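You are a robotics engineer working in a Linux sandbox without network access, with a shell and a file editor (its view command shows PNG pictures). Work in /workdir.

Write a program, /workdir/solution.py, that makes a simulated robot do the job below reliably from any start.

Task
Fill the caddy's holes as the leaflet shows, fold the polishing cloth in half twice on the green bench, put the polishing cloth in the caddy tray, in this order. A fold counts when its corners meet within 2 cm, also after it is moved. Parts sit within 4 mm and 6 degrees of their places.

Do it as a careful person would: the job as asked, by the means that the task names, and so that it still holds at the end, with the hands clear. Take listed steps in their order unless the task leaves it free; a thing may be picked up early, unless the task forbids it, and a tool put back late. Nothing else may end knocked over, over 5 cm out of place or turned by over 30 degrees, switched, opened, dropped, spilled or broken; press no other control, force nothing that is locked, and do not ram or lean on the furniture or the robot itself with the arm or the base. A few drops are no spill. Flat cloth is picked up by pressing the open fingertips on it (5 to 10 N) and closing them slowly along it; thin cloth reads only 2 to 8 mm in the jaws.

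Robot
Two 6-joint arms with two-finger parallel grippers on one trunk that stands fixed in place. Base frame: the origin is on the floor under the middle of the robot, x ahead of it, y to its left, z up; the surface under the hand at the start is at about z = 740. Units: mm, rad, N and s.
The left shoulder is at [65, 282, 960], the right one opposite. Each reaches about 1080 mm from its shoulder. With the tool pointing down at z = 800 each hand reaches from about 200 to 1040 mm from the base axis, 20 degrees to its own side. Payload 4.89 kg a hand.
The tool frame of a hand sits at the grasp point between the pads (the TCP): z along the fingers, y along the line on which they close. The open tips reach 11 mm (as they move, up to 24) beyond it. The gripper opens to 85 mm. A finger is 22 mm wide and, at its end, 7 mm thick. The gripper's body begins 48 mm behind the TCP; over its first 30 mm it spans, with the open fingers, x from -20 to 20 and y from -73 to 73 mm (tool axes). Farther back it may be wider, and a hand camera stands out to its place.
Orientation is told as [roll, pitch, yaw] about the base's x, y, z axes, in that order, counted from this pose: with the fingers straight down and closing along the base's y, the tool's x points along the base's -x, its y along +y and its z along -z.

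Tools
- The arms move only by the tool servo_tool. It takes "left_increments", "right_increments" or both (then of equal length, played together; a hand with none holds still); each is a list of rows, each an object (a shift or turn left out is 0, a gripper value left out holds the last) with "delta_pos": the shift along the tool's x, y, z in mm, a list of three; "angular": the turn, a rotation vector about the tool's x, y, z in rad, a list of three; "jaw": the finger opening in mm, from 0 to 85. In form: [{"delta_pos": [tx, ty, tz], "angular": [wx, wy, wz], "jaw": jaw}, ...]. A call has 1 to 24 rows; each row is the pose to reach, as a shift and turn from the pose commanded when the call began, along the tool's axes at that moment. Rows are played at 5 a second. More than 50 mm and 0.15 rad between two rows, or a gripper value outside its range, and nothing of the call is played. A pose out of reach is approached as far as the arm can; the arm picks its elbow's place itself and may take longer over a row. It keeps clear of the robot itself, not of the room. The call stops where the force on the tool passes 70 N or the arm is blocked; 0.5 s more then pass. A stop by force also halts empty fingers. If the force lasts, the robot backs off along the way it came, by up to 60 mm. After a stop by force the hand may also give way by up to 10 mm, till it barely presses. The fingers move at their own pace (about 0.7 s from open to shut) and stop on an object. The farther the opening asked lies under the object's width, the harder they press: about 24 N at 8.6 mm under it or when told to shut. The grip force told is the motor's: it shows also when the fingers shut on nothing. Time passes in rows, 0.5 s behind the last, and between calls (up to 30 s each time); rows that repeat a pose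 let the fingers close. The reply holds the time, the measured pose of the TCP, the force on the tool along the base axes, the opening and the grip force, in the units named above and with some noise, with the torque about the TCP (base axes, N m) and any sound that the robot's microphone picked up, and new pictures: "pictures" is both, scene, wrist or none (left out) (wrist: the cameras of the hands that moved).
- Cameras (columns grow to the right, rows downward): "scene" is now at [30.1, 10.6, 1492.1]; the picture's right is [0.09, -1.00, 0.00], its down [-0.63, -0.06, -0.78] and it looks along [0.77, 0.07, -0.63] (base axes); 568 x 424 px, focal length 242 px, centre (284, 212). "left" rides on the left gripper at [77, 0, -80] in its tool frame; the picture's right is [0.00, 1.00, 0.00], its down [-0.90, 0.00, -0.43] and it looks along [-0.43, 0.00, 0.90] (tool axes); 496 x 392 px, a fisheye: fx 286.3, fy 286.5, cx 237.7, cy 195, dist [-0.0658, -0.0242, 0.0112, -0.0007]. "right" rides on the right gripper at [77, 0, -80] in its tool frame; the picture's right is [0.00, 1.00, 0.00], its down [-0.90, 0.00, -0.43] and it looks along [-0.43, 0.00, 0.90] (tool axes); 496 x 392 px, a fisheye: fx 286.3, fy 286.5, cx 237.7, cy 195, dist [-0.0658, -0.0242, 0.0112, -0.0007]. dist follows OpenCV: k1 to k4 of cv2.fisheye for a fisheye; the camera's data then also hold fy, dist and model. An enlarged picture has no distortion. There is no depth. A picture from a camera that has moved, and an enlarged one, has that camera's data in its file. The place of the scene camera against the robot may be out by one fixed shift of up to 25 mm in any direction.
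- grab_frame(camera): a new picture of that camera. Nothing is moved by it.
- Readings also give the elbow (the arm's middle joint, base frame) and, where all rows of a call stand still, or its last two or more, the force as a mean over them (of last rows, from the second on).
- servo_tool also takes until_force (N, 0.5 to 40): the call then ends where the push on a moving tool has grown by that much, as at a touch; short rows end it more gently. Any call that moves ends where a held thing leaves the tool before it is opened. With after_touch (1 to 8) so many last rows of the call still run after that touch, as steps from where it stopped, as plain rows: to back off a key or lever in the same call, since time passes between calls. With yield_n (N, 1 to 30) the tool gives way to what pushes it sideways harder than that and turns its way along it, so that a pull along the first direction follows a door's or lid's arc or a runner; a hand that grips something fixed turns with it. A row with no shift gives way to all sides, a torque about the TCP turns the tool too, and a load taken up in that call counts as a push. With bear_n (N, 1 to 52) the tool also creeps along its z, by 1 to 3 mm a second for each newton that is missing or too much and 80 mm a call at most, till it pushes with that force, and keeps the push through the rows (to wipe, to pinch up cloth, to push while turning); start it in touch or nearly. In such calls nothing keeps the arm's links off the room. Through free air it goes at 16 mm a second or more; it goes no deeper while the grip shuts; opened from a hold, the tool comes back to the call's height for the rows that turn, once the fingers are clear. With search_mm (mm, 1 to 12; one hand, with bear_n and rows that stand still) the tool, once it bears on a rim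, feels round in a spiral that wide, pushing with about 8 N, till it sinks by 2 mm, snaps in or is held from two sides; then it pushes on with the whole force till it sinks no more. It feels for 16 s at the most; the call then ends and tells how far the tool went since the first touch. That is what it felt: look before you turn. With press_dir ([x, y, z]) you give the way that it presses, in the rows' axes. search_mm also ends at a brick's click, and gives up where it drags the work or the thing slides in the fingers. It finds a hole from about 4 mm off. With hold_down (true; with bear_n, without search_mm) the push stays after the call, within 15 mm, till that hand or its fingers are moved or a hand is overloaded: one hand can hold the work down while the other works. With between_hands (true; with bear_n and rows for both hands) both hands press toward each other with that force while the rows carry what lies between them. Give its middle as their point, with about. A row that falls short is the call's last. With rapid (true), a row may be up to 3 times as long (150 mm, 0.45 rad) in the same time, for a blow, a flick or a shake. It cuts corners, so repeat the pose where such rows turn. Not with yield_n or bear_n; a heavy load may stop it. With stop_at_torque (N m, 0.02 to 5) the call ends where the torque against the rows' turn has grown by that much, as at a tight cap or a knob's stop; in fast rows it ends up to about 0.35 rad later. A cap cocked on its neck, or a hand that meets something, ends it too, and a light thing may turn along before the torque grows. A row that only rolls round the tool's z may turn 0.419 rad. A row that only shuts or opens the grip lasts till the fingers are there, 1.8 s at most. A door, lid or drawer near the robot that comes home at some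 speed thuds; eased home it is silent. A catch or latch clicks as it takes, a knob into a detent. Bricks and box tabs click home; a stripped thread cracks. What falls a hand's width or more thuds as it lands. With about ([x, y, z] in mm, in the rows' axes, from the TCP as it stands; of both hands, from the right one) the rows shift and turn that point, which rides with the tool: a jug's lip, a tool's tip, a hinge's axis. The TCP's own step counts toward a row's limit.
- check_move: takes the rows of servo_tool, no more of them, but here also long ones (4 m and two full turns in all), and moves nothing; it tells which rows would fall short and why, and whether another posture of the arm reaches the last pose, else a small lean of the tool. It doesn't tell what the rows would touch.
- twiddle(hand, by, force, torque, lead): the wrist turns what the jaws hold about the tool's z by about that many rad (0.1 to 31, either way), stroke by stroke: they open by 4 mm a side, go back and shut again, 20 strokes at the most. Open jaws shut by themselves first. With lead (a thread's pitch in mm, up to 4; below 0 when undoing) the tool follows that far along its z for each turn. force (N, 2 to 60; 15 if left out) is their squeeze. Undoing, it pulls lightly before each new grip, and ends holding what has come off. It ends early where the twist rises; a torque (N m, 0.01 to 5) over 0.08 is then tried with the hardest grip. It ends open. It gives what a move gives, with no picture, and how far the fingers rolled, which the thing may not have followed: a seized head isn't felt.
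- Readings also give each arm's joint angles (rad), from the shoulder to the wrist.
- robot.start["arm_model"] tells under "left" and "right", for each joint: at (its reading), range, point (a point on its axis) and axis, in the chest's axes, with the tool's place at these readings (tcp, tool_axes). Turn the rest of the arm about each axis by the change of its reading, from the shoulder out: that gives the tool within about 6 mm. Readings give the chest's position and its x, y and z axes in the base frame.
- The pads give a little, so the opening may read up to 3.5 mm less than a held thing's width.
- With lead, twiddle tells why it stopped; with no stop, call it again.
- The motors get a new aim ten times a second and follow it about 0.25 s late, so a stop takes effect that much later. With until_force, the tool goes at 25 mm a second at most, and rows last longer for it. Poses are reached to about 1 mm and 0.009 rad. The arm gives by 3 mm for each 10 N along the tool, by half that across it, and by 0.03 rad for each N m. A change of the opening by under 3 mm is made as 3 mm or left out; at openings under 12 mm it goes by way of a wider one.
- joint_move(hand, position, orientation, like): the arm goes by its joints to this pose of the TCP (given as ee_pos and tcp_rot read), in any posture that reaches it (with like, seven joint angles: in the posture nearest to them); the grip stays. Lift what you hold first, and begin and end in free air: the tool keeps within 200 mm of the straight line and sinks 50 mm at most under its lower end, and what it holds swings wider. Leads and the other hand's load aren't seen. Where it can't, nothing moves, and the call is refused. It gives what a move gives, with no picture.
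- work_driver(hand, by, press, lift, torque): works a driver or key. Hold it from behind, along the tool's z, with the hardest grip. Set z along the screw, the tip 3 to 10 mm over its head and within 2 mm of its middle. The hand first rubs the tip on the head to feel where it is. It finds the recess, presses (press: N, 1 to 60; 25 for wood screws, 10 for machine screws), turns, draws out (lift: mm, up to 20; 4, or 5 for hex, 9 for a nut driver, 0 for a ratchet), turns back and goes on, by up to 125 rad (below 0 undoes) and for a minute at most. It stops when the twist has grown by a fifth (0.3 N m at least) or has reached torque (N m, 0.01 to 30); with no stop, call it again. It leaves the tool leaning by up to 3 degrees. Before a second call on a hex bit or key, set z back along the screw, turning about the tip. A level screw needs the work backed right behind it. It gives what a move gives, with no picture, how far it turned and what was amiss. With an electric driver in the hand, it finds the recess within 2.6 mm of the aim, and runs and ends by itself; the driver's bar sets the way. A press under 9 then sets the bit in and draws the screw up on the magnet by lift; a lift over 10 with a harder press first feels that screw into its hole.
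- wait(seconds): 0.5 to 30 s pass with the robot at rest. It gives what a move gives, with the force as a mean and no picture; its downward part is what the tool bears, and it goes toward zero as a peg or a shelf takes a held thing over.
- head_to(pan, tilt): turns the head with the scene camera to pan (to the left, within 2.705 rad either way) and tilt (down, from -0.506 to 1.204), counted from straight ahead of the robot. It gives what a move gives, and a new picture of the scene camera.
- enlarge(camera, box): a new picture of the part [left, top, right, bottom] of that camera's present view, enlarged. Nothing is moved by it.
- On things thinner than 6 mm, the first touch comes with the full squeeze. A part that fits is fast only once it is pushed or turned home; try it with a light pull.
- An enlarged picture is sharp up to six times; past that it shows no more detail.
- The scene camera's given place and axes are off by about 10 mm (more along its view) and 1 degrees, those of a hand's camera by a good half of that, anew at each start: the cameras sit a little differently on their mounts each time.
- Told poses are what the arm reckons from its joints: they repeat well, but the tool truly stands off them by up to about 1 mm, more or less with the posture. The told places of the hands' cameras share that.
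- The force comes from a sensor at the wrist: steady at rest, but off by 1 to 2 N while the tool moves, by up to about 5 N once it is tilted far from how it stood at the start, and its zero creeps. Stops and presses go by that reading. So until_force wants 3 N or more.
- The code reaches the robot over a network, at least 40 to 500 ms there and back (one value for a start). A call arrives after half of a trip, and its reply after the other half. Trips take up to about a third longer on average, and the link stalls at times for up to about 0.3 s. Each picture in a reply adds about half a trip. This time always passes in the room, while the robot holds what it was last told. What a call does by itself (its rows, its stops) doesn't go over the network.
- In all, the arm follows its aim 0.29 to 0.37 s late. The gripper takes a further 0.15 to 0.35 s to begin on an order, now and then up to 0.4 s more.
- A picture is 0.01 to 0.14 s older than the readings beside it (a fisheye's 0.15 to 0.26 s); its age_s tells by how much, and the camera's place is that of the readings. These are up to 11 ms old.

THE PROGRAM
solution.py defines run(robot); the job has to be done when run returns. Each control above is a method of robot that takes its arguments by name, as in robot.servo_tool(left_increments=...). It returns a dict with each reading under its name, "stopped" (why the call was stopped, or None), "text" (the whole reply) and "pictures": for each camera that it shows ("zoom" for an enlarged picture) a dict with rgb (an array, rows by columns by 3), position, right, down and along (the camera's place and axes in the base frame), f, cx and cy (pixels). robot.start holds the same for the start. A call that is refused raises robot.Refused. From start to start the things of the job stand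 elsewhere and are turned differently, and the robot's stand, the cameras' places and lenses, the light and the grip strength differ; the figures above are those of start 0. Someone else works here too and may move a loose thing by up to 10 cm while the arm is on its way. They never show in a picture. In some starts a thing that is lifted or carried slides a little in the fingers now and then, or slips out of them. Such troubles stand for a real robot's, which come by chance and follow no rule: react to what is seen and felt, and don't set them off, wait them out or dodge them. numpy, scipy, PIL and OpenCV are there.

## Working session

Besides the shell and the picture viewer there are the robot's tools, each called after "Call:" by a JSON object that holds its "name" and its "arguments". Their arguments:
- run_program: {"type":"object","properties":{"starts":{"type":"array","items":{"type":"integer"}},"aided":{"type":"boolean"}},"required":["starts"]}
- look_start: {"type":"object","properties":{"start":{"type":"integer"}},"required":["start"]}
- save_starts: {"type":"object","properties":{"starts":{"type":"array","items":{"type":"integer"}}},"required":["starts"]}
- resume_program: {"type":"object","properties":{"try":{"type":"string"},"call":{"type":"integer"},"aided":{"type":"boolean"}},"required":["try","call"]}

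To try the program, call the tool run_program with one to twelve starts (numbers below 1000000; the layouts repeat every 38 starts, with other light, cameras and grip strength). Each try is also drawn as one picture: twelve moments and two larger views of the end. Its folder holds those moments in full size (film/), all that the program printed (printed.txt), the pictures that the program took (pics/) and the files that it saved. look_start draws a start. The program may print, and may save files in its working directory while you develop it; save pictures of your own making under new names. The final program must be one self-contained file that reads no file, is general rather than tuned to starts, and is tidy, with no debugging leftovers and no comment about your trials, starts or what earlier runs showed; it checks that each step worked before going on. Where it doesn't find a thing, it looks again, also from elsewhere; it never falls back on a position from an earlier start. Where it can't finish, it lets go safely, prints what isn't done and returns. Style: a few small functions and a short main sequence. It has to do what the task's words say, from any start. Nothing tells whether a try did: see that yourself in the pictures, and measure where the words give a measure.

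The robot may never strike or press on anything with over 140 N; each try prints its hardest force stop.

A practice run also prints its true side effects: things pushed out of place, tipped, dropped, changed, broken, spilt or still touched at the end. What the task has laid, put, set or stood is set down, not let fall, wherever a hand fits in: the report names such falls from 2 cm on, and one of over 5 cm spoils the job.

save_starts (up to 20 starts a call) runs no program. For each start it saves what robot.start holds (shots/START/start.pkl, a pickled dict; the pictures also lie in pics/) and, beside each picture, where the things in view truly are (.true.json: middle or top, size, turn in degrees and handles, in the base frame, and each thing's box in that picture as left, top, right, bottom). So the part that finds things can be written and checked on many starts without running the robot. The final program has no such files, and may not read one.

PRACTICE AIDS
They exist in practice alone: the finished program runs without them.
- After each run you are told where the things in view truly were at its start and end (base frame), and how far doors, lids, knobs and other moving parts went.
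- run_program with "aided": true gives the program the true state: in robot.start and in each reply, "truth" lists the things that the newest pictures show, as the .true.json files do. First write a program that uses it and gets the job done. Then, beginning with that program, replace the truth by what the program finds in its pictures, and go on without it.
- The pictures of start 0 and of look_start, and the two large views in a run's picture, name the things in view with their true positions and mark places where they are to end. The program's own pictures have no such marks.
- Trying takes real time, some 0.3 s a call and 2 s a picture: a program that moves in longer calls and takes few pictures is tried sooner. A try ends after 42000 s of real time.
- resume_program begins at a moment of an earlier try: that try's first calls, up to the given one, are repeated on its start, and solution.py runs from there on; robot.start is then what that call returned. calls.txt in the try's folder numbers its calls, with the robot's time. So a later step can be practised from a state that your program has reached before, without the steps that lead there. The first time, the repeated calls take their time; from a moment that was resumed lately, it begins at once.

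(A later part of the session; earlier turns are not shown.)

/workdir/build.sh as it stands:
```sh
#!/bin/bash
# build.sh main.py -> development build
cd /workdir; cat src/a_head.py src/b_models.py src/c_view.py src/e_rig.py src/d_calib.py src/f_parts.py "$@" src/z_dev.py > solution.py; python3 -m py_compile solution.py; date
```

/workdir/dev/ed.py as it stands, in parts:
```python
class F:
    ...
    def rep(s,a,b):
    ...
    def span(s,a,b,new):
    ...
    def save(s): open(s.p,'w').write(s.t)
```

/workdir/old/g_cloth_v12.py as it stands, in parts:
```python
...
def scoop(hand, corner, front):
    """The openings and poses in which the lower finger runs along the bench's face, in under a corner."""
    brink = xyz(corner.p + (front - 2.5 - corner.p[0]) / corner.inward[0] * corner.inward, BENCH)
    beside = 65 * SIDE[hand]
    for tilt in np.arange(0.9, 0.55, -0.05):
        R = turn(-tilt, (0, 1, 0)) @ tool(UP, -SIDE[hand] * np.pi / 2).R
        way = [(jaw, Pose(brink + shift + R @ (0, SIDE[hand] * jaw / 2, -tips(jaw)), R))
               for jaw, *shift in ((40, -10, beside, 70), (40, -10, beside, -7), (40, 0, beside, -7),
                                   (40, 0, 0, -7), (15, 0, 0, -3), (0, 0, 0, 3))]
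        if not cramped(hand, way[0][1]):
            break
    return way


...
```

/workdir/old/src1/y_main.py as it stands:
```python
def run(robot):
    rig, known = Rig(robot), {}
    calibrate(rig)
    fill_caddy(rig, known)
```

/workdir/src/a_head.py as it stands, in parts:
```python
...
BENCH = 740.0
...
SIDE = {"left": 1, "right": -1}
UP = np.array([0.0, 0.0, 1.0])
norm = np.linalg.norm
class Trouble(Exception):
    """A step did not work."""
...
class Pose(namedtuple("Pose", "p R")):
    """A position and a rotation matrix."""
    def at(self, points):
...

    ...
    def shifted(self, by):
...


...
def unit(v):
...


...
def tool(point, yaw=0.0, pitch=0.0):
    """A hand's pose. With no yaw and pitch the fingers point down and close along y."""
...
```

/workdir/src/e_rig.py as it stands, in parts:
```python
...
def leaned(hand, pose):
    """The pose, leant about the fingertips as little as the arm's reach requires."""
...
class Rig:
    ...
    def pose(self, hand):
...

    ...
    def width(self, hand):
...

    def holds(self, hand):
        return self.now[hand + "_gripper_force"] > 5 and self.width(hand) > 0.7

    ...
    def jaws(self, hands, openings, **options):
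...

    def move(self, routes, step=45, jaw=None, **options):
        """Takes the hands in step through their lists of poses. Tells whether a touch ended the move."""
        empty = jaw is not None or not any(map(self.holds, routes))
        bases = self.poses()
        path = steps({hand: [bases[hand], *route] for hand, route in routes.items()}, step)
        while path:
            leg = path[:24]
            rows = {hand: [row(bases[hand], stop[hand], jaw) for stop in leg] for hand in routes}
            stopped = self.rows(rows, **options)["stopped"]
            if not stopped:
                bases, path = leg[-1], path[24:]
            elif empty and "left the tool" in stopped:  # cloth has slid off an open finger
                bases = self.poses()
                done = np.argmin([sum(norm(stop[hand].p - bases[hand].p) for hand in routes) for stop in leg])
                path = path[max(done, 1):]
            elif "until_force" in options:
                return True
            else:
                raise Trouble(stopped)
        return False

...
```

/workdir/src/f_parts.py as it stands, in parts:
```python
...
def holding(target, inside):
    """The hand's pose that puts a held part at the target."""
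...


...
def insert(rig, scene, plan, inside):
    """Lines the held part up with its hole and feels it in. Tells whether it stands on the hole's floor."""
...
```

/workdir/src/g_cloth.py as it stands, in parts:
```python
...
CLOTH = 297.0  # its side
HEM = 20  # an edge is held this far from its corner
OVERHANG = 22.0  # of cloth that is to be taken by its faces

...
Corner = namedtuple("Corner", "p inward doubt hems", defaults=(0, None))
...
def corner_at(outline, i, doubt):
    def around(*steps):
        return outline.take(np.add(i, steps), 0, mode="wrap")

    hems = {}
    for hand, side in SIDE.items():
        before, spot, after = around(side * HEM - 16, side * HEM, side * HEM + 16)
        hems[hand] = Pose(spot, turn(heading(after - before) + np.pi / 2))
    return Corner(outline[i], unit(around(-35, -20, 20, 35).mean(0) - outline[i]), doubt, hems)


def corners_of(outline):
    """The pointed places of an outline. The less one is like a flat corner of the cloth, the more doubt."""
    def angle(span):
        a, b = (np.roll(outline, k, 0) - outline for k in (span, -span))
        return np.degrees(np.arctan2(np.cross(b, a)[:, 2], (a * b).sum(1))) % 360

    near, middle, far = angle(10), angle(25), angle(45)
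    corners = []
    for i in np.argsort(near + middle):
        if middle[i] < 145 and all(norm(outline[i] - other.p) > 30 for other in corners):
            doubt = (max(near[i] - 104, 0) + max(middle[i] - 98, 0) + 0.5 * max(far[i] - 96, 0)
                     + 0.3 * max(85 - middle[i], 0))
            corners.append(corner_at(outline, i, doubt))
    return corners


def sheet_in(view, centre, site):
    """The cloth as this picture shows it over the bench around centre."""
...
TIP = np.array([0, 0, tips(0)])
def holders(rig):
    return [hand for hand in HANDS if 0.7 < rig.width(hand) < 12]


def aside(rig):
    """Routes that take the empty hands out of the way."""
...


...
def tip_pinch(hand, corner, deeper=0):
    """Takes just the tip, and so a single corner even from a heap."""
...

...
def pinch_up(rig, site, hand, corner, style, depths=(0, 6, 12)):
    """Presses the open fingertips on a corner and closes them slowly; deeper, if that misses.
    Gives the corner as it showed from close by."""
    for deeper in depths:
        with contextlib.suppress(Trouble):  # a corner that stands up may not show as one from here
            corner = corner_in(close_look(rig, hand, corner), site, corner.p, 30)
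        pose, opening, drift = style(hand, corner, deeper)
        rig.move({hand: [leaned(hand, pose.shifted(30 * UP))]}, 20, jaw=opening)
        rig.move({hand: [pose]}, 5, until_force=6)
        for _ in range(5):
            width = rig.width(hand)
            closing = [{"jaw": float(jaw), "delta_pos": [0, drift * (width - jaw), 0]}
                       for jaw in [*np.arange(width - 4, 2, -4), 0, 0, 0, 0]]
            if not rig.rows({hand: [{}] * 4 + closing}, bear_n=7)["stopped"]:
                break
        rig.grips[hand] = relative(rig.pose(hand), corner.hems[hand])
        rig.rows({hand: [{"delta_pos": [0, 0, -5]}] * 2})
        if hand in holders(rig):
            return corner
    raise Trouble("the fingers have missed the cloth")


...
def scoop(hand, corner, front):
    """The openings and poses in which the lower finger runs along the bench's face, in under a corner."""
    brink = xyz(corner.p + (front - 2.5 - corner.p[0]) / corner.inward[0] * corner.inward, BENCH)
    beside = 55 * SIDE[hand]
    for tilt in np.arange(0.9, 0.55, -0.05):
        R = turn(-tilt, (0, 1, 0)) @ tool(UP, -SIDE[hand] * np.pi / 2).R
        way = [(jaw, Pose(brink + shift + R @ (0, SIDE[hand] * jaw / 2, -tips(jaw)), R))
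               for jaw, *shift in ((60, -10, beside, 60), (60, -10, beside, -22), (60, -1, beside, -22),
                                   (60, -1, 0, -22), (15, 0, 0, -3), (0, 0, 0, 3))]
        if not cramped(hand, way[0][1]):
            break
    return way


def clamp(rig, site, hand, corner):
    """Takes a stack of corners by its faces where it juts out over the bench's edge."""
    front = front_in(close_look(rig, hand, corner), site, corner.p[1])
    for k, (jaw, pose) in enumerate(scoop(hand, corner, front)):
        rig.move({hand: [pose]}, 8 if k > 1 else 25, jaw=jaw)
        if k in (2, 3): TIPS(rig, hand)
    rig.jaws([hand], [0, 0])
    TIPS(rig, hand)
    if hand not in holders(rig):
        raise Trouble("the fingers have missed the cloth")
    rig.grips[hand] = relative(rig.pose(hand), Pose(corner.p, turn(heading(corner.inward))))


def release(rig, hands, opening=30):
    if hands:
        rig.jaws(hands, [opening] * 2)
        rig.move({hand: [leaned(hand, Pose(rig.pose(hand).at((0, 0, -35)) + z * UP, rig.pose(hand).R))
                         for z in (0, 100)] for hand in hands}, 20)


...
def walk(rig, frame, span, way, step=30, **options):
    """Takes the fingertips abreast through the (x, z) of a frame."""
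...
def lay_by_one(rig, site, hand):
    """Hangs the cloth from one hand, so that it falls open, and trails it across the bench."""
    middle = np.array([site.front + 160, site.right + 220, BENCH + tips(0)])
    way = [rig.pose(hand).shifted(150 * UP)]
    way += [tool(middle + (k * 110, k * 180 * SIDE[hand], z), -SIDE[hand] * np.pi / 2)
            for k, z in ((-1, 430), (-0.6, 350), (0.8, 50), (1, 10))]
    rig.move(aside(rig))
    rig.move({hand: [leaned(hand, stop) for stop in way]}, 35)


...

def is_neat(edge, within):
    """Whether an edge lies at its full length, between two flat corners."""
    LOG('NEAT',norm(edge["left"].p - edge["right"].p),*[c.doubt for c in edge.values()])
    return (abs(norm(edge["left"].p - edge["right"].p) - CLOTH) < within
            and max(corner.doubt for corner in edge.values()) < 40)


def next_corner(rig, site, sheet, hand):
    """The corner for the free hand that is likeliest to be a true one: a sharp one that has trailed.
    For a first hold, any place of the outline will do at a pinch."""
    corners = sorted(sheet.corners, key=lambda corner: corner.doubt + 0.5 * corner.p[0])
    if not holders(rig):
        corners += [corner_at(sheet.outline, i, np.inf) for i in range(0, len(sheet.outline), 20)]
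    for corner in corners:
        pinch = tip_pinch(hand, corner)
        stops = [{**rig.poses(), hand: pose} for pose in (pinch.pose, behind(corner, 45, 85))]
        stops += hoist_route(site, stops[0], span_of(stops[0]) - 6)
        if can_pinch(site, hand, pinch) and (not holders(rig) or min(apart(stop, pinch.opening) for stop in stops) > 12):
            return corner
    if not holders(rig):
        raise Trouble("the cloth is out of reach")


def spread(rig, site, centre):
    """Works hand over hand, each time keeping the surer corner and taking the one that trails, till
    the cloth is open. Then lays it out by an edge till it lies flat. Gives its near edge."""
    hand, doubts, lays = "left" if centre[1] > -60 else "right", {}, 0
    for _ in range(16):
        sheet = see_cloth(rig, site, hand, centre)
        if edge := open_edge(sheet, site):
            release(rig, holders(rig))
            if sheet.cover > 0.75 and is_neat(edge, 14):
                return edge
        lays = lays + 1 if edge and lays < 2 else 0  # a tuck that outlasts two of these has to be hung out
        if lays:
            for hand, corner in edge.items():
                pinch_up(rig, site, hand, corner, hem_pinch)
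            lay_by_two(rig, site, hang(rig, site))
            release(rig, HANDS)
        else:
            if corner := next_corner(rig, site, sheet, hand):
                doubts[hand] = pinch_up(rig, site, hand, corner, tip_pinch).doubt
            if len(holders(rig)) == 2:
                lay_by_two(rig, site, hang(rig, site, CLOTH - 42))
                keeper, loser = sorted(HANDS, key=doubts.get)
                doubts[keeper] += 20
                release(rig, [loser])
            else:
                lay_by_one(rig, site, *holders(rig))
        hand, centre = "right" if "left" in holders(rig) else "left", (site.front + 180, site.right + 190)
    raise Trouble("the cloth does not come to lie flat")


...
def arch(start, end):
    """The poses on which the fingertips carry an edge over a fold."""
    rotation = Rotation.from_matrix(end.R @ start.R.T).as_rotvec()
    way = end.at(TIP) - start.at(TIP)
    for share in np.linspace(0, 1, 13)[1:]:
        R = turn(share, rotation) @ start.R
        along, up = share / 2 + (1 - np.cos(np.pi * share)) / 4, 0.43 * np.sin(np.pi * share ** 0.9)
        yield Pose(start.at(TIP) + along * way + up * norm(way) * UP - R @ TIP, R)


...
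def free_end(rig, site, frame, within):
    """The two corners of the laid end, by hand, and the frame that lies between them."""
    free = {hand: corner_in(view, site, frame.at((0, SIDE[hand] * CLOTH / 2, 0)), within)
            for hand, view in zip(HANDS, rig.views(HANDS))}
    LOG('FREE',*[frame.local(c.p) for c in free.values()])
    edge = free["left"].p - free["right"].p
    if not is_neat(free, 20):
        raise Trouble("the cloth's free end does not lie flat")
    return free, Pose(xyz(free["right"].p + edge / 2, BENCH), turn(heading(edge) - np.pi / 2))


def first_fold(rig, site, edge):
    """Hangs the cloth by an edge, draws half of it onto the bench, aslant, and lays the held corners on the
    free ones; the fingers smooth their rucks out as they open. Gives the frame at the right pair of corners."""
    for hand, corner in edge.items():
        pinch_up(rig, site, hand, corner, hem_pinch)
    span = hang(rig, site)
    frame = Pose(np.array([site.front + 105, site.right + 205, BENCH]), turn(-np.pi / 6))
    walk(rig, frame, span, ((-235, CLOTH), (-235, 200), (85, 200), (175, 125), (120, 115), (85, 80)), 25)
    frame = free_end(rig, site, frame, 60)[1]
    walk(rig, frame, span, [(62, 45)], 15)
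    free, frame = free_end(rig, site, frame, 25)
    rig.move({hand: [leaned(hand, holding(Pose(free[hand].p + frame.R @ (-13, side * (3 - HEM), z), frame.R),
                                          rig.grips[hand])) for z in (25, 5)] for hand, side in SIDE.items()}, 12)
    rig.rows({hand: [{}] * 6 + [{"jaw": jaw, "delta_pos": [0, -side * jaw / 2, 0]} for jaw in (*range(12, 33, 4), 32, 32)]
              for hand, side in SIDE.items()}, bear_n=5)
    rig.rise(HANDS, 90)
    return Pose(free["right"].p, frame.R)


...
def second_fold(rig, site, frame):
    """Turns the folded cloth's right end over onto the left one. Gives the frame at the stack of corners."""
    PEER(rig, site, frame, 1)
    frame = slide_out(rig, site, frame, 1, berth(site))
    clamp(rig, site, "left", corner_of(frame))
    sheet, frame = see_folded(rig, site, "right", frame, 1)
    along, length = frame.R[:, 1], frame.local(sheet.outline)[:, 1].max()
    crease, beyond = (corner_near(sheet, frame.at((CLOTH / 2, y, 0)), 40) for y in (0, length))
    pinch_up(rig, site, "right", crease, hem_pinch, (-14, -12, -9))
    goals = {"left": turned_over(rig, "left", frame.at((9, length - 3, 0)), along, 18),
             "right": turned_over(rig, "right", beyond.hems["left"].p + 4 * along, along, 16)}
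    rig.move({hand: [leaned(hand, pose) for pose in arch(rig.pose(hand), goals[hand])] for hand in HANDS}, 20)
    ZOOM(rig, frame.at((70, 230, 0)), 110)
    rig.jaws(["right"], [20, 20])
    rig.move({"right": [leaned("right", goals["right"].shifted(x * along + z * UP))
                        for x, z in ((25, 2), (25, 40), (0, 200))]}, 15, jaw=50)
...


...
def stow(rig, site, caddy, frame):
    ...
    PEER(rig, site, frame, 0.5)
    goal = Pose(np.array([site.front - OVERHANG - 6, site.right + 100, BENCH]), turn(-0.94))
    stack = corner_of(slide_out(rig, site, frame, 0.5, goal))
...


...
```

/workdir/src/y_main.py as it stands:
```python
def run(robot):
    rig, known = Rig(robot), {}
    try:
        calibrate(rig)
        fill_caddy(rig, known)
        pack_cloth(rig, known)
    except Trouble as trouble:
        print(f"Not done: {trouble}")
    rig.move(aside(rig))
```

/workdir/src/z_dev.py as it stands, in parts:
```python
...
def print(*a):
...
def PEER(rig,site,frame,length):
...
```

```bash
cd /workdir && grep RESULT runs/068*/log.txt | cut -c1-160; python3 dev/story.py 067 | cut -c1-900; python3 dev/offs.py 067
```

```text
RESULT 40 28 4 7 w 2.6 0.1 3.3 z [14. 12.]
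RESULT    after [[636, 269, 754], [636, 265, 752]]
RESULT 40 28 3 7 w 3.3 4.3 2.0 z [ 19. 124.]
RESULT    after [[620, 297, 757], [606, 270, 742]]
RESULT 40 28 2.5 7 w 5.3 8.8 2.6 z [116. 101.]
RESULT    after [[619, 317, 741], [602, 284, 752]]
RESULT 40 22 3 7 w 5.6 8.0 5.3 z [106.  99.]
RESULT    after [[619, 335, 741], [601, 296, 748]]
RESULT 40 22 2 7 w 5.3 9.6 4.3 z [111. 101.]
RESULT    after [[616, 353, 743], [603, 311, 748]]
RESULT 40 34 3 7 w 5.9 8.0 5.3 z [108.  99.]
RESULT    after [[631, 373, 746], [609, 325, 745]]
RESULT 40 28 0 7 w 2.0 23.8 2.0 z [ 5. 86.]
RESULT    after [[615, 391, 746], [599, 346, 751]]
1: [#56 the beeswax jar is not in the jaws] [#71 stopped in row 4 (left hand): the held thi] [#86 stopped in row 4 (left hand): the held thi] [#102 stopped in row 5 (left hand): the held thi] 
   SITE#162(527,-90) s.18 l0 one s.5 r? s.41 r1x r1w3 sp254 s.39 l0 sp254 s.42 r2 s.38 l3 sp254 s.34 r2 sp254 s.48 l0 s.4 r3 sp255 s.58 l2 sp253 s.62 r1 sp254 s.69 L3 R0 s.71 L2x L2 R1 s.76 n(274,8,17) l3 one s.41 r1 s.47 r0 sp254 [#412 the cloth does not come to lie flat] 
   SITE#417(528,-90) s.86 n(263,26,37) L2x L2w3 R1 s.69 L3 R0 s.75 n(260,8,25) l2 one s.34 r0w3 s.39 r3 sp254 s.69 L1w4 R0w4 s.81 n(293,41,2) L2x L2w3 R?x R?x R?x [#556 the fingers have missed the cloth] [#558 Not done: the cloth does not lie folded in]
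2: 
   SITE#91(528,99) s.16 l2 one s.33 r1 s.83 n(295,26,0) F1#121 L3 R0 n(289,1,3) n(290,0,0) fold1<48 12> s.52 s.52 s.52 slide<47 12> s.52 R? fold2<48> s.28 s.28 s.28 slide<47> stow<55> s.28 STOWED#227:95.
3: 
   SITE#102(525,-90) s.19 l0 one s.37 r2 s.48 r1 sp255 s.54 l2 sp254 s.77 r3 sp254 s.85 n(292,41,32) L1 R0 s.81 n(291,5,6) F1#196 L2 R3 n(275,9,21) [#213 the cloth's free end does not lie flat] 
   SITE#222(526,-90) s.84 n(291,17,32) F1#224 L1 R0 n(279,29,9) n(276,45,6) [#243 the cloth's free end does not lie flat] [#249 Not done: the cloth does not lie folded in]
4: 
   SITE#104(528,-90) s.18 l0 one s.33 r3 s.9 n(292,36,5) F1#134 L1 R2 n(285,0,0) n(286,5,0) fold1<19 11> s.51 s.51 s.51 slide<18 11> s.51 R? fold2<25> s.26 s.26 s.25 slide<25> stow<27> s.26 STOWED#240:85.
6: 
   SITE#101(528,-57) s.18 l2 one s.49 r0 s.39 r1 s.45 r0w23 r0 s.37 l3 s.89 n(296,4,10) F1#172 L2 R1x R1 n(283,0,0) n(282,0,0) fold1<10 9> s.5 s.5 slide<10 9> s.49 R? fold2<18> s.26 s.26 s.26 slide<16> stow<9> s.27 STOWED#278:84.
7: 
   SITE#120(528,-32) s.15 l2w33 l2 one s.41 r0 s.45 r1 s.67 L3w3 R0 s.89 n(292,22,18) F1#184 L2 R1 n(282,3,43) [#201 the cloth's free end does not lie flat] 
   SITE#210(528,-32) s.81 n(292,12,23) F1#212 L3 R0 n(286,17,1) n(287,13,0) fold1<23 10> s.5 s.5 s.5 slide<21 9> s.49 R?w6 fold2<24> s.26 s.26 s.25 slide<21> stow<20> s.26 STOWED#316:86.
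9: (thud#59) [#59 stopped in row 15 (right hand): the held t] [#70 the hand met something on its way down to ] 
   SITE#132(578,-90) s.27 l0w32 l0 one s.49 r2w2 s.43 r1 sp237 s.4 r2w9 s.35 l3w4 sp254 s.34 l0 s.31 r3w2 sp254 s.47 l? sp254 s.3 r0w35 r0 sp254 s.3 l3 sp255 s.71 L2 R1 s.8 n(294,88,10) L3 R0x R0 s.87 n(293,20,91) l2 one s.31 r?w11 s.72 L3w4 R0x R0 s.82 n(292,9,77) L2 R1 [#396 the cloth does not come to lie flat] 
   SITE#401(578,-90) s.83 n(277,73,35) L3w2 R0 s.84 n(290,9,88) L2w4 R1 s.82 n(289,104,22) l0w34 l0 one [#452 stopped in row 24 (left hand): the held th] [#454 Not done: the cloth does not lie folded in]
11: 
   SITE#89(527,-83) s.19 l0 one s.37 r? s.52 r1 sp255 s.64 l2 s.76 r? s.44 l1 sp254 s.53 l2 s.31 r1 sp254 s.57 l0 sp255 s.64 r? s.4 l1 sp254 s.69 L0 R3 s.78 n(286,19,2) F1#266 L1x L1 R2 n(280,13,32) n(281,3,29) fold1<5 2> s.49 s.49 s.49 slide<4 5> s.49 R?w3 fold2<25> s.26 s.26 s.27 slide<30> stow<50> s.28 ob(.53,.58,.92) [#377 the cloth does not lie neatly folded] 
   SITE#382(527,-83) s.28 r2 one s.29 l? s.27 s.27 r? sp254 s.44 l0 s.45 s.44 r2 s.44 l3 sp254 s.85 n(294,1,9) F1#473 L0 R1 [#490 the cloth is not to be seen] one [#497 Not done: the cloth does not lie folded in]
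13: 
   SITE#102(528,41) s.23 l0 one s.44 r2 s.31 l1 s.89 n(295,10,9) F1#145 L0 R1w3 n(289,3,0) n(290,0,0) fold1<4 14> s.49 s.49 s.49 slide<4 13> s.49 R? fold2<51> s.27 s.27 s.27 slide<51> stow<83 136> s.27 ob(.78,.53,.66) [#250 the cloth does not lie neatly folded] 
   SITE#255(528,41) s.27 r2 one s.38 l? s.43 l1 s.9 n(290,27,21) F1#298 L0 R3 n(285,0,5) n(287,0,3) fold1<28 10> s.49 s.49 s.49 slide<27 10> s.49 R? fold2<28> s.26 s.26 s.26 slide<28> stow<30> s.26 STOWED#403:87.
14: 
   SITE#104(577,-58) s.19 l2 one s.3 r? sp254 s.41 r0 s.4 l? sp235 s.62 l2 s.36 r? sp255 s.44 r0 s.31 l1 sp253 s.69 L2 R3 s.69 L1 R0 s.91 n(287,2,6) F1#260 L2 R3 n(278,24,4) n(279,17,0) fold1<29 10> s.49 s.49 s.49 slide<29 10> s.48 R? fold2<37> s.25 s.25 s.25 slide<32> stow<53> s.27 STOWED#365:91.
15: 
   SITE#119(576,-90) s.22 l0w5 one s.35 r2 s.45 l3 s.95 n(290,8,31) F1#162 L0 R1 n(291,1,1) n(291,0,1) fold1<1 8> s.48 s.48 s.48 slide<1 8> s.48 R? fold2<4 86> s.25 s.25 s.25 slide<84 14> stow<19 139> s.27 ob(.51,.6,.88) [#268 the cloth does not lie neatly folded] 
   SITE#273(576,-90) s.27 r?w7 one s.4 l? sp220 s.37 r3 sp254 s.41 l? sp254 s.55 r0 s.37 l? sp253 s.71 L2 R1 s.83 n(288,78,7) L3 R0 s.96 n(289,24,14) F1#401 L2 R1 n(277,66,15) [#418 the cloth's free end does not lie flat] [#424 Not done: the cloth does not lie folded in]
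16: [#71 the beeswax jar is not in the jaws] 
   SITE#131(577,-90) s.26 l0 one s.36 r2 s.39 l3 s.39 one s.23 s.23 r2 s.43 l0 s.38 r3 sp255 s.83 n(293,6,6) F1#223 L1 R2 n(286,8,0) n(284,11,0) fold1<9 5> s.49 s.49 s.49 slide<8 7> s.49 R?w3 fold2<20> s.25 s.25 s.25 slide<22> stow<27> s.26 STOWED#329:86.
067_2   f1 L( -7 -47) R( 11  -5) sl L( -6 -47) R( 10  -5) f2 L(  9 -47) R(  8  -7) RL(  7   1   2) <48> sl<47> stow<55>
067_4   f1 L( -4 -16) R(  6  -9) sl L( -3 -16) R(  6  -9) f2 L(  1 -19) R(-14  -2) RL(-11   5   2) <25> sl<25> stow<27>
067_6   f1 L(  6  -8) R(  3  -9) sl L(  6  -8) R(  3  -9) f2 L(  1  -4) R( -2  -4) RL(  9  -1  10) <18> sl<16> stow<9>
067_7   f1 L(-16 -16) R( -3  -8) sl L(-15 -14) R( -2  -7) f2 L(-14 -14) R(  1  -3) RL(  7  11   4) <24> sl<21> stow<20>
067_11   f1 L(  2  -0) R(  0   2) sl L(  2   1) R(  0   4) f2 L(  2   1) R( -1  16) RL( 15  -9   6) <25> sl<30> stow<50>
067_13   f1 L(  1  -2) R( 13  -5) sl L(  1  -2) R( 12  -6) f2 L( -2   1) R( 20 -38) RL( 23 -18   2) <51> sl<51> stow<165> 
   f1 L(  0 -27) R(  9  -5) sl L( -1 -27) R(  9  -5) f2 L( -1 -18) R( -3  -3) RL( 11  13   9) <28> sl<28> stow<30>
067_14   f1 L( -3 -28) R(  8   4) sl L( -4 -28) R(  8   4) f2 L( -4 -26) R( -8   4) RL(  8  20  -2) <37> sl<32> stow<53>
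067_15   f1 L(  0  -1) R(  8   2) sl L( -1   1) R(  8   2) f2 L( -6   7) R( -1 -82) RL(  3 -41   2) <86> sl<88> stow<151>
067_16   f1 L( -2  -8) R(  2  -1) sl L( -1  -8) R(  3  -1) f2 L( -1  -6) R( -8   8) RL( 14  -3   2) <20> sl<22> stow<27>
```

```bash
cd /workdir && for f in runs/067_*/log.txt; do awk '/EXIT clamp/{printf "%s ", last} /^  #/&&/ w[0-9]/{match($0,/ [LR][0-9]+ /);h=substr($0,RSTART+1,1);match($0,/w[0-9.]+ g[0-9]+/);last=h substr($0,RSTART,RLENGTH)} END{print ""}' $f; done
cat > dev/diag.py <<'E'
import sys,glob,re,ast,numpy as np
for run in sys.argv[1:]:
  out=[]
  for f in sorted(glob.glob(f'/workdir/runs/{run}_start*/log.txt')):
    C=None;P={};flag=0
    for l in open(f):
        if 'TRUE polishing cloth' in l: C=np.array(ast.literal_eval(l[l.index('[['):l.index(']]')+2]),float)
        if l.startswith('  #'):
            hs=re.findall(r' ([LR])\d+ \[([^\]]*)\]',l)
            for h,p in hs: P[h]=np.array(p.split(),float)
        if l.startswith('EXIT lay_by_one'): flag=1;H=P[hs[0][0]]
        if l.startswith('SHEET') and flag:
            flag=0
            d=np.sort(np.linalg.norm((C-H)[:,:2],axis=1))
            cs=[(np.hypot(float(x)-H[0],float(y)-H[1]),int(k),np.linalg.norm(C[:,:2]-(float(x),float(y)),axis=1).min()) for x,y,k in re.findall(r'\((-?\d+),(-?\d+)\) d(\d+)',l)]
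            print(d.round().astype(int),' '.join(f'{a:.0f}/d{k}{"" if o<15 else "?"}' for a,k,o in cs if a>60))
E
python3 dev/diag.py 067 063
```

```text
Lw2.9 g6 Rw2.9 g26 
Lw2.0 g26 Rw1.7 g26 Lw3.3 g5 Rw4.3 g3 
Lw2.3 g31 Rw2.3 g31 
Lw2.0 g27 Rw2.9 g26 
Lw1.9 g34 Rw2.9 g35 
Lw1.7 g21 Rw2.0 g21 

Lw1.9 g32 Rw3.5 g32 
Lw1.5 g35 Rw3.2 g35 
Lw3.1 g3 Rw3.1 g26 

[  6 184 194 326] 339/d29? 360/d39? 185/d65?
[  1 177 212 337] 341/d39
[ 13 189 236 343] 352/d7? 134/d80?
[  3 187 218 322] 337/d26? 217/d28 310/d43?
[  1   9 124 139] 272/d24? 203/d34? 62/d73?
[  7 220 259 382] 381/d15 332/d76?
[  2 198 203 315] 351/d50? 316/d70 310/d69? 182/d87?
[ 12  21 256 289] 289/d5 67/d15? 252/d49?
[  6 245 256 370] 369/d6 283/d87?
[118 146 200 246] 134/d31? 245/d20 220/d21? 118/d34?
[  1 186 232 353] 351/d12 329/d68? 249/d73?
[  3  10 163 271] 265/d8 165/d20 194/d88? 152/d78?
[  6 262 283 292] 311/d35? 283/d65
[  2 209 248 322] 254/d60? 339/d44? 322/d69?
[  3 239 271 276] 276/d35 305/d42? 240/d87?
[  2 187 233 410] 409/d9 233/d60 162/d66?
[  3 126 242 370] 369/d2 257/d30? 315/d92?
[  5 162 178 336] 359/d27? 338/d63? 117/d64? 281/d84? 96/d87?
[  1 238 262 284] 285/d10 275/d28? 261/d74
[ 12 222 258 266] 268/d6 251/d12 241/d31?
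[ 13 229 259 325] 325/d0 255/d35 328/d66?
[  2 225 241 349] 349/d11? 242/d28 300/d53?
[  2 236 268 324] 321/d23 236/d29 281/d78? 258/d62? 317/d91?
[  2 193 272 292] 270/d20 159/d79?
[  3 189 205 398] 395/d34 382/d67? 226/d95?
[ 18 163 218 360] 366/d33 150/d82? 275/d95? 358/d88?
[  0 212 238 252] 292/d11? 325/d39? 259/d92?
[  3 205 221 355] 355/d21
[  4 187 269 358] 356/d4 251/d45? 302/d65?
[  9 201 270 309] 342/d38? 286/d53? 294/d85?
[ 12 170 251 353] 365/d11? 193/d23?
[ 32 144 222 321] 329/d71? 135/d76? 350/d73?
[  3 166 181 308] 347/d65? 331/d66? 294/d95?
[  2 229 237 414] 408/d5 227/d50 65/d91?
[  2 216 247 404] 402/d1 336/d88?
[  7 157 173 412] 411/d6 67/d86? 148/d83?
[ 42  63  89 124] 184/d3? 121/d13 117/d35?
[  5 217 238 334] 334/d9 302/d78? 214/d75? 327/d92?
[ 74 109 110 122] 181/d41? 133/d68? 117/d58? 170/d80?
[  4 193 250 288] 249/d31 291/d90 317/d76?
[  6 156 254 329] 324/d12 148/d65? 249/d93 288/d92?
```

```bash
cd /workdir && cat > solution.py <<'E'
def run(robot):
    out=[]
    for t in (2.5,2,1.5,1,0.5):
        rows=[{"jaw":float(j)} for j in (30,30,30,26,22,18,14,10,6,t,t,t,t)]
        r=robot.servo_tool(left_increments=rows,right_increments=rows)
        r=robot.wait(seconds=0.5)
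        out.append(f"{t}: {r['left_grip_width']}/{r['left_gripper_force']} {r['right_grip_width']}/{r['right_gripper_force']}")
    print(" | ".join(out))
E
```

```text
(no output)
```

Call:
{"name": "run_program", "arguments": {"starts": [0,1,2,3,4], "aided": true}}

```text
start 0: the program ran to its end; ended at 35 s after 10 calls; force stops 0; side effects: none; picture: runs/069_start0/film.png
truly, at the start (base frame, mm): polishing caddy middle [767.0, -276.0, 754.0], turned -172.0 degrees; shellac bottle middle [718.0, -39.0, 798.0], turned -84.0 degrees; oil dropper middle [851.0, 420.0, 791.0], turned -8.0 degrees; beeswax jar middle [902.0, 326.0, 767.0], turned -168.0 degrees; cork block middle [847.0, 226.0, 762.0], turned -57.0 degrees; polishing cloth middle [637.0, 325.0, 760.0], its own corners [[568.0, 421.0, 741.0], [669.0, 353.0, 741.0], [614.0, 224.0, 741.0], [697.0, 249.0, 746.0]], 18% lying open; green bench top [878.0, 80.0, 740.0], turned -90.0 degrees; caddy tray top [761.0, -238.0, 746.0], turned -172.0 degrees
truly, at the end (base frame, mm): polishing caddy middle [767.0, -276.0, 754.0], turned -172.0 degrees; shellac bottle middle [718.0, -39.0, 798.0], turned -84.0 degrees; oil dropper middle [851.0, 420.0, 791.0], turned -8.0 degrees; beeswax jar middle [902.0, 326.0, 767.0], turned -168.0 degrees; cork block middle [847.0, 226.0, 762.0], turned -57.0 degrees; polishing cloth middle [637.0, 325.0, 760.0], its own corners [[568.0, 421.0, 741.0], [669.0, 353.0, 741.0], [614.0, 224.0, 741.0], [697.0, 249.0, 746.0]], 18% lying open; green bench top [878.0, 80.0, 740.0], turned -90.0 degrees; caddy tray top [761.0, -238.0, 746.0], turned -172.0 degrees
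2.5: 3.3/0.1 3.3/0.1 | 2: 2.3/0.0 1.3/0.0 | 1.5: 0.0/19.3 0.0/19.3 | 1: 0.0/19.1 0.0/18.9 | 0.5: 0.0/19.6 0.0/18.8

start 1: the program ran to its end; ended at 35 s after 10 calls; force stops 0; side effects: none; picture: runs/069_start1/film.png
truly, at the start (base frame, mm): polishing caddy middle [732.0, -385.0, 754.0], turned -54.0 degrees; shellac bottle middle [827.0, -121.0, 798.0], turned 151.0 degrees; oil dropper middle [768.0, 4.0, 791.0], turned 133.0 degrees; beeswax jar middle [903.0, 161.0, 767.0], turned -93.0 degrees; cork block middle [791.0, 176.0, 762.0], turned 156.0 degrees; polishing cloth middle [660.0, 210.0, 758.0], its own corners [[662.0, 303.0, 741.0], [723.0, 209.0, 743.0], [606.0, 122.0, 741.0], [660.0, 145.0, 785.0]], 19% lying open; green bench top [878.0, -20.0, 740.0], turned -90.0 degrees; caddy tray top [700.0, -408.0, 746.0], turned -54.0 degrees
truly, at the end (base frame, mm): polishing caddy middle [732.0, -385.0, 754.0], turned -54.0 degrees; shellac bottle middle [827.0, -121.0, 798.0], turned 151.0 degrees; oil dropper middle [768.0, 4.0, 791.0], turned 133.0 degrees; beeswax jar middle [903.0, 161.0, 767.0], turned -93.0 degrees; cork block middle [791.0, 176.0, 762.0], turned 156.0 degrees; polishing cloth middle [660.0, 210.0, 758.0], its own corners [[662.0, 303.0, 741.0], [723.0, 209.0, 743.0], [606.0, 122.0, 741.0], [660.0, 145.0, 785.0]], 19% lying open; green bench top [878.0, -20.0, 740.0], turned -90.0 degrees; caddy tray top [700.0, -408.0, 746.0], turned -54.0 degrees
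2.5: 3.2/0.1 1.6/0.0 | 2: 1.9/0.1 2.9/0.0 | 1.5: 0.0/25.6 0.0/24.2 | 1: 0.0/23.2 0.0/22.8 | 0.5: 0.0/25.8 0.0/26.2

start 2: the program ran to its end; ended at 35 s after 10 calls; force stops 0; side effects: none; picture: runs/069_start2/film.png
truly, at the start (base frame, mm): polishing caddy middle [760.0, -164.0, 754.0], turned -46.0 degrees; shellac bottle middle [839.0, 551.0, 798.0], turned -118.0 degrees; oil dropper middle [864.0, 89.0, 791.0], turned -152.0 degrees; beeswax jar middle [898.0, 196.0, 767.0], turned -154.0 degrees; cork block middle [792.0, 146.0, 762.0], turned 151.0 degrees; polishing cloth middle [640.0, 328.0, 761.0], its own corners [[613.0, 417.0, 741.0], [692.0, 344.0, 742.0], [605.0, 221.0, 741.0], [631.0, 257.0, 765.0]], 17% lying open; green bench top [878.0, 80.0, 740.0], turned -90.0 degrees; caddy tray top [732.0, -191.0, 746.0], turned -46.0 degrees
truly, at the end (base frame, mm): polishing caddy middle [760.0, -164.0, 754.0], turned -46.0 degrees; shellac bottle middle [839.0, 551.0, 798.0], turned -118.0 degrees; oil dropper middle [864.0, 89.0, 791.0], turned -152.0 degrees; beeswax jar middle [898.0, 196.0, 767.0], turned -154.0 degrees; cork block middle [792.0, 146.0, 762.0], turned 151.0 degrees; polishing cloth middle [640.0, 328.0, 761.0], its own corners [[613.0, 417.0, 741.0], [692.0, 344.0, 742.0], [605.0, 221.0, 741.0], [631.0, 257.0, 765.0]], 17% lying open; green bench top [878.0, 80.0, 740.0], turned -90.0 degrees; caddy tray top [732.0, -191.0, 746.0], turned -46.0 degrees
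2.5: 2.9/0.1 2.0/0.1 | 2: 2.3/0.0 2.9/0.0 | 1.5: 0.0/17.3 0.0/17.0 | 1: 0.0/15.6 0.0/15.8 | 0.5: 0.0/16.3 0.0/15.2

start 3: the program ran to its end; ended at 35 s after 10 calls; force stops 0; side effects: none; picture: runs/069_start3/film.png
truly, at the start (base frame, mm): polishing caddy middle [728.0, -328.0, 754.0], turned -149.0 degrees; shellac bottle middle [854.0, 124.0, 798.0], turned 82.0 degrees; oil dropper middle [798.0, -10.0, 791.0], turned -31.0 degrees; beeswax jar middle [727.0, -91.0, 767.0], turned 75.0 degrees; cork block middle [832.0, 266.0, 762.0], turned 55.0 degrees; polishing cloth middle [646.0, 165.0, 756.0], its own corners [[605.0, 254.0, 741.0], [695.0, 188.0, 741.0], [619.0, 59.0, 741.0], [621.0, 78.0, 747.0]], 20% lying open; green bench top [878.0, -20.0, 740.0], turned -90.0 degrees; caddy tray top [709.0, -294.0, 746.0], turned -149.0 degrees
truly, at the end (base frame, mm): polishing caddy middle [728.0, -328.0, 754.0], turned -149.0 degrees; shellac bottle middle [854.0, 124.0, 798.0], turned 82.0 degrees; oil dropper middle [798.0, -10.0, 791.0], turned -31.0 degrees; beeswax jar middle [727.0, -91.0, 767.0], turned 75.0 degrees; cork block middle [832.0, 266.0, 762.0], turned 55.0 degrees; polishing cloth middle [646.0, 165.0, 756.0], its own corners [[605.0, 254.0, 741.0], [695.0, 188.0, 741.0], [619.0, 59.0, 741.0], [621.0, 78.0, 747.0]], 20% lying open; green bench top [878.0, -20.0, 740.0], turned -90.0 degrees; caddy tray top [709.0, -294.0, 746.0], turned -149.0 degrees
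2.5: 1.7/0.0 2.4/0.0 | 2: 1.7/0.0 1.4/0.0 | 1.5: 0.0/24.5 0.0/28.3 | 1: 0.0/24.9 0.0/25.8 | 0.5: 0.0/25.7 0.0/25.4

start 4: the program ran to its end; ended at 35 s after 10 calls; force stops 0; side effects: none; picture: runs/069_start4/film.png
truly, at the start (base frame, mm): polishing caddy middle [757.0, -415.0, 754.0], turned 34.0 degrees; shellac bottle middle [810.0, -44.0, 798.0], turned 24.0 degrees; oil dropper middle [928.0, -30.0, 791.0], turned 136.0 degrees; beeswax jar middle [866.0, 222.0, 767.0], turned -143.0 degrees; cork block middle [815.0, 43.0, 762.0], turned -20.0 degrees; polishing cloth middle [634.0, 184.0, 758.0], its own corners [[593.0, 288.0, 741.0], [673.0, 198.0, 740.0], [579.0, 105.0, 741.0], [643.0, 103.0, 771.0]], 19% lying open; green bench top [878.0, -20.0, 740.0], turned -90.0 degrees; caddy tray top [779.0, -448.0, 746.0], turned 34.0 degrees
truly, at the end (base frame, mm): polishing caddy middle [757.0, -415.0, 754.0], turned 34.0 degrees; shellac bottle middle [810.0, -44.0, 798.0], turned 24.0 degrees; oil dropper middle [928.0, -30.0, 791.0], turned 136.0 degrees; beeswax jar middle [866.0, 222.0, 767.0], turned -143.0 degrees; cork block middle [815.0, 43.0, 762.0], turned -20.0 degrees; polishing cloth middle [634.0, 184.0, 758.0], its own corners [[593.0, 288.0, 741.0], [673.0, 198.0, 740.0], [579.0, 105.0, 741.0], [643.0, 103.0, 771.0]], 19% lying open; green bench top [878.0, -20.0, 740.0], turned -90.0 degrees; caddy tray top [779.0, -448.0, 746.0], turned 34.0 degrees
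2.5: 2.4/0.1 2.9/0.0 | 2: 1.9/0.1 2.9/0.0 | 1.5: 0.0/23.5 0.0/23.2 | 1: 0.0/25.7 0.0/26.0 | 0.5: 0.0/26.0 0.0/22.8
```

```bash
cd /workdir && cp src/g_cloth.py old/g_cloth_067.py && cat dev/ed.py && python3 - <<'E'
import sys;sys.path.insert(0,'dev');from ed import F
F('e_rig.py').rep('''        return self.now[hand + "_gripper_force"] > 5 and self.width(hand) > 0.7''','''        return self.now[hand + "_gripper_force"] > 1 and self.width(hand) > 0.3''')\
.rep('''        empty = jaw is not None or not any(map(self.holds, routes))
''','''        loaded = [hand for hand in routes if jaw is None and self.holds(hand)]
''').rep('''            elif empty and "left the tool" in stopped:  # cloth has slid off an open finger''','''            elif "left the tool" in stopped and all(map(self.holds, loaded)):  # loose cloth has slid off a finger''').save()
f=F('g_cloth.py')
f.rep('OVERHANG = 22.0  # of cloth that is to be taken by its faces','OVERHANG = 35.0  # of cloth that is to be taken by its faces\nSNUG = 2  # the opening that holds a ruck without crushing it')
f.rep('if 0.7 < rig.width(hand) < 12]','if rig.holds(hand) and rig.width(hand) < 12]')
f.rep('''[*np.arange(width - 4, 2, -4), 0, 0, 0, 0]]''','''[*np.arange(SNUG, width - 3, 4)[::-1], SNUG, SNUG, SNUG]]''')
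f.rep('''            return corner
    raise Trouble("the fingers have missed the cloth")
''','''            return corner
        rig.jaws([hand], [30, 30])
    raise Trouble("the fingers have missed the cloth")
''')
f.rep('beside = 55 *','beside = 65 *')
f.rep('''((60, -10, beside, 60), (60, -10, beside, -22), (60, -1, beside, -22),
                                   (60, -1, 0, -22), (15, 0, 0, -3), (0, 0, 0, 3))]''','''((70, -10, beside, 60), (70, -10, beside, -28), (70, -1, beside, -28),
                                   (70, -1, 0, -28), (15, 0, 0, -3), (0, 0, 0, 3))]''')
f.rep('rig.pose(hand).at((0, 0, -35))','rig.pose(hand).at((0, 0, -50))')
f.span('''    """Hangs the cloth from one hand''','''    rig.move(aside(rig))
    rig.move({hand: [leaned(hand, stop)''','''    """Hangs the cloth from one hand, so that it falls open, and trails it over the edge and across the bench."""
    middle = np.array([site.front, site.right + 220, BENCH]) + TIP
    way = [rig.pose(hand).shifted(150 * UP)]
    way += [tool(middle + (x, y * SIDE[hand], z), -SIDE[hand] * np.pi / 2)
            for x, y, z in ((-60, -150, 430), (-60, -150, 320), (150, -130, 310), (270, 150, 50), (290, 180, 10))]
''')
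f.span('def next_corner','''        pinch = tip_pinch(hand, corner)
''','''def candidates(rig, sheet):
    """Places for the free hand; first those likeliest to be true corners, the sharp ones that have trailed."""
    corners = sorted(sheet.corners, key=lambda corner: corner.doubt + 0.5 * corner.p[0])
    if not holders(rig):
        return corners + [corner_at(sheet.outline, i, np.inf) for i in range(0, len(sheet.outline), 20)]
    held = rig.pose(*holders(rig)).p
    if sheet.cover > 0.55:
        corners.sort(key=lambda corner: corner.doubt + 0.2 * corner.p[0] + 0.5 * abs(norm(corner.p - held) - 280))
    if corners and norm(corners[0].p - held) > 380:  # folded right along its diagonal, two corners would lie as one
        tip = norm(sheet.outline - corners[0].p, axis=1).argmin()
        return [corner_at(sheet.outline, (tip + k) % len(sheet.outline), np.inf) for k in (-60, 60)] + corners
    return corners


def next_corner(rig, site, sheet, hand):
    """The best place that the free hand can take without meeting the other one."""
    for corner in candidates(rig, sheet):
''')
f.rep('for _ in range(16):','for _ in range(18):')
f.rep('''    if not is_neat(free, 20):''','''    if not is_neat(free, 27, 80):''').rep('is_neat(edge, 14)','is_neat(edge, 14, 40)').rep('def is_neat(edge, within):','def is_neat(edge, within, doubt):').rep('for corner in edge.values()) < 40)','for corner in edge.values()) < doubt)')
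f.span('''    walk(rig, frame, span, ((-235, CLOTH)''','''    rig.rows({hand: [{}] * 6 +''','''    walk(rig, frame, span, ((-235, CLOTH), (-235, 200), (85, 200), (175, 125), (128, 135), (85, 118)), 25)
    frame = free_end(rig, site, frame, 60)[1]
    walk(rig, frame, span, [(55, 92)], 15)
    free, frame = free_end(rig, site, frame, 25)
    rig.move({hand: [leaned(hand, holding(Pose(frame.at((x, side * (span + wider) / 2, z)), frame.R), rig.grips[hand]))
                     for x, wider, z in ((-3, 0, 58), (-13, 3, 30), (-13, 9, 5))] for hand, side in SIDE.items()}, 12)
''')
f.rep('''        along, up = share / 2 + (1 - np.cos(np.pi * share)) / 4, 0.43 * np.sin(np.pi * share ** 0.9)
''','''        ahead = np.cos(np.pi * share)
        along, up = (1 - ahead) / 2, 0.47 * np.sin(np.pi * share) * (1 - 0.35 * max(ahead, 0))
''')
f.rep('frame.at((9, length - 3, 0))','frame.at((9, length - 11, 0))')
f.rep('    PEER(rig, site, frame, 1)\n','').rep('OVERHANG - 6,','OVERHANG - 7,')
f.save()
E
sed -n '/^def lay_by_one/,/^def set_down/p;/^def candidates/,/^def spread/p;/^def first_fold/,/^def berth/p' src/g_cloth.py; cat dev/sites.py
```

```text
class F:
    def __init__(s,p): s.p='/workdir/src/'+p;s.t=open(s.p).read()
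    def rep(s,a,b):
        assert s.t.count(a)==1,(s.t.count(a),a);s.t=s.t.replace(a,b);return s
    def span(s,a,b,new):
        i=s.t.index(a);j=s.t.index(b,i) if b else len(s.t);s.t=s.t[:i]+new+s.t[j:];return s
    def save(s): open(s.p,'w').write(s.t)
def lay_by_one(rig, site, hand):
    """Hangs the cloth from one hand, so that it falls open, and trails it over the edge and across the bench."""
    middle = np.array([site.front, site.right + 220, BENCH]) + TIP
    way = [rig.pose(hand).shifted(150 * UP)]
    way += [tool(middle + (x, y * SIDE[hand], z), -SIDE[hand] * np.pi / 2)
            for x, y, z in ((-60, -150, 430), (-60, -150, 320), (150, -130, 310), (270, 150, 50), (290, 180, 10))]
    rig.move(aside(rig))
    rig.move({hand: [leaned(hand, stop) for stop in way]}, 35)


def set_down(rig, site):
def candidates(rig, sheet):
    """Places for the free hand; first those likeliest to be true corners, the sharp ones that have trailed."""
    corners = sorted(sheet.corners, key=lambda corner: corner.doubt + 0.5 * corner.p[0])
    if not holders(rig):
        return corners + [corner_at(sheet.outline, i, np.inf) for i in range(0, len(sheet.outline), 20)]
    held = rig.pose(*holders(rig)).p
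    if sheet.cover > 0.55:
        corners.sort(key=lambda corner: corner.doubt + 0.2 * corner.p[0] + 0.5 * abs(norm(corner.p - held) - 280))
    if corners and norm(corners[0].p - held) > 380:  # folded right along its diagonal, two corners would lie as one
        tip = norm(sheet.outline - corners[0].p, axis=1).argmin()
        return [corner_at(sheet.outline, (tip + k) % len(sheet.outline), np.inf) for k in (-60, 60)] + corners
    return corners


def next_corner(rig, site, sheet, hand):
    """The best place that the free hand can take without meeting the other one."""
    for corner in candidates(rig, sheet):
        pinch = tip_pinch(hand, corner)
        stops = [{**rig.poses(), hand: pose} for pose in (pinch.pose, behind(corner, 45, 85))]
        stops += hoist_route(site, stops[0], span_of(stops[0]) - 6)
        if can_pinch(site, hand, pinch) and (not holders(rig) or min(apart(stop, pinch.opening) for stop in stops) > 12):
            return corner
    if not holders(rig):
        raise Trouble("the cloth is out of reach")


def spread(rig, site, centre):
def first_fold(rig, site, edge):
    """Hangs the cloth by an edge, draws half of it onto the bench, aslant, and lays the held corners on the
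    free ones; the fingers smooth their rucks out as they open. Gives the frame at the right pair of corners."""
    for hand, corner in edge.items():
        pinch_up(rig, site, hand, corner, hem_pinch)
    span = hang(rig, site)
    frame = Pose(np.array([site.front + 105, site.right + 205, BENCH]), turn(-np.pi / 6))
    walk(rig, frame, span, ((-235, CLOTH), (-235, 200), (85, 200), (175, 125), (128, 135), (85, 118)), 25)
    frame = free_end(rig, site, frame, 60)[1]
    walk(rig, frame, span, [(55, 92)], 15)
    free, frame = free_end(rig, site, frame, 25)
    rig.move({hand: [leaned(hand, holding(Pose(frame.at((x, side * (span + wider) / 2, z)), frame.R), rig.grips[hand]))
                     for x, wider, z in ((-3, 0, 58), (-13, 3, 30), (-13, 9, 5))] for hand, side in SIDE.items()}, 12)
    rig.rows({hand: [{}] * 6 + [{"jaw": jaw, "delta_pos": [0, -side * jaw / 2, 0]} for jaw in (*range(12, 33, 4), 32, 32)]
              for hand, side in SIDE.items()}, bear_n=5)
    rig.rise(HANDS, 90)
    return Pose(free["right"].p, frame.R)


def berth(site):
import sys;sys.path.insert(0,'/workdir/dev')
from common import *
NS=lib('g_cloth');globals().update(NS)
def site_of(s):
    T=truth(s);c=T['polishing caddy'];caddy=Pose(xyz(c['centre'],BENCH),turn(np.radians(c['yaw'])))
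    places={'caddy':caddy,**{p.name:hole(p,caddy) for p in PARTS}}
    points=obstacles(Scene(places,None,np.zeros(MAP_POINTS.shape[:2])))
    right=(points[:,1]+np.where(points[:,2]>BENCH+70,110,50)).max()
    b=T.get('green bench');front=b['top'][0]-350 if b else 528
    return Site(front,max(right,-90),points),caddy,(b['top'][1]+600 if b else 0)
def lean(p): return np.degrees(np.arccos(-p.R[2,2]))
if __name__=='__main__':
  for s in range(38):
    site,caddy,left=site_of(s)
    P=np.array([site.front-22,site.right+100,BENCH]);a=turn(np.pi/3)[:,0];w=np.cross(a,UP)
    out=[]
    for d in (0,60,120):
        p=leaned('right',tool(P+(290-d)*a+125*w+(0,0,40),np.pi/3+np.pi/2))
        out.append(f'{lean(p):3.0f} {arm_plane("right",p)[1]:.0f} c{clearance("right",p,30,site.points):3.0f} |')
    if site.right>-70 or site.front>560: print(s,site.front,round(site.right),left,caddy.p[:2],round(np.degrees(heading(caddy.R[:,0]))),*out)
```

```bash
cd /workdir && python3 - <<'E'
import sys;sys.path.insert(0,'dev');from ed import F
f=F('g_cloth.py')
f.rep('''    return Corner(outline[i], unit(around(-35, -20, 20, 35).mean(0) - outline[i]), doubt, hems)''','''    return Corner(outline[i], unit(np.cross(UP, (around(20, 35) - around(-20, -35)).sum(0))), doubt, hems)''')
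f.rep('beyond.hems["left"].p + 4 * along','beyond.hems["left"].p')
f.rep('rig.jaws([hand], [0, 0])','rig.jaws([hand], [0] * 5)')
f.save()
E
./build.sh src/g_cloth.py src/y_main.py && python3 - <<'E'
import sys;sys.path.insert(0,'/workdir/dev')
from sites import *
import cv2
m=np.zeros((400,400),np.uint8);m[50:300,50:300]=1
c=cv2.findContours(m,cv2.RETR_EXTERNAL,cv2.CHAIN_APPROX_NONE)[0][0][:,0,::-1].astype(float)
o=np.c_[c,0*c[:,0]]
for k in corners_of(o): print(k.p,k.inward)
print(corner_at(o,100,0)[:2])
E
```

```text
[50. 50.  0.] [ 0.71  0.71 -0.  ]
[ 50. 299.   0.] [ 0.71 -0.71  0.  ]
[299. 299.   0.] [-0.71 -0.71  0.  ]
[299.  50.   0.] [-0.71  0.71  0.  ]
(array([150.,  50.,   0.]), array([0., 1., 0.]))
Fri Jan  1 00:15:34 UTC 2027
```

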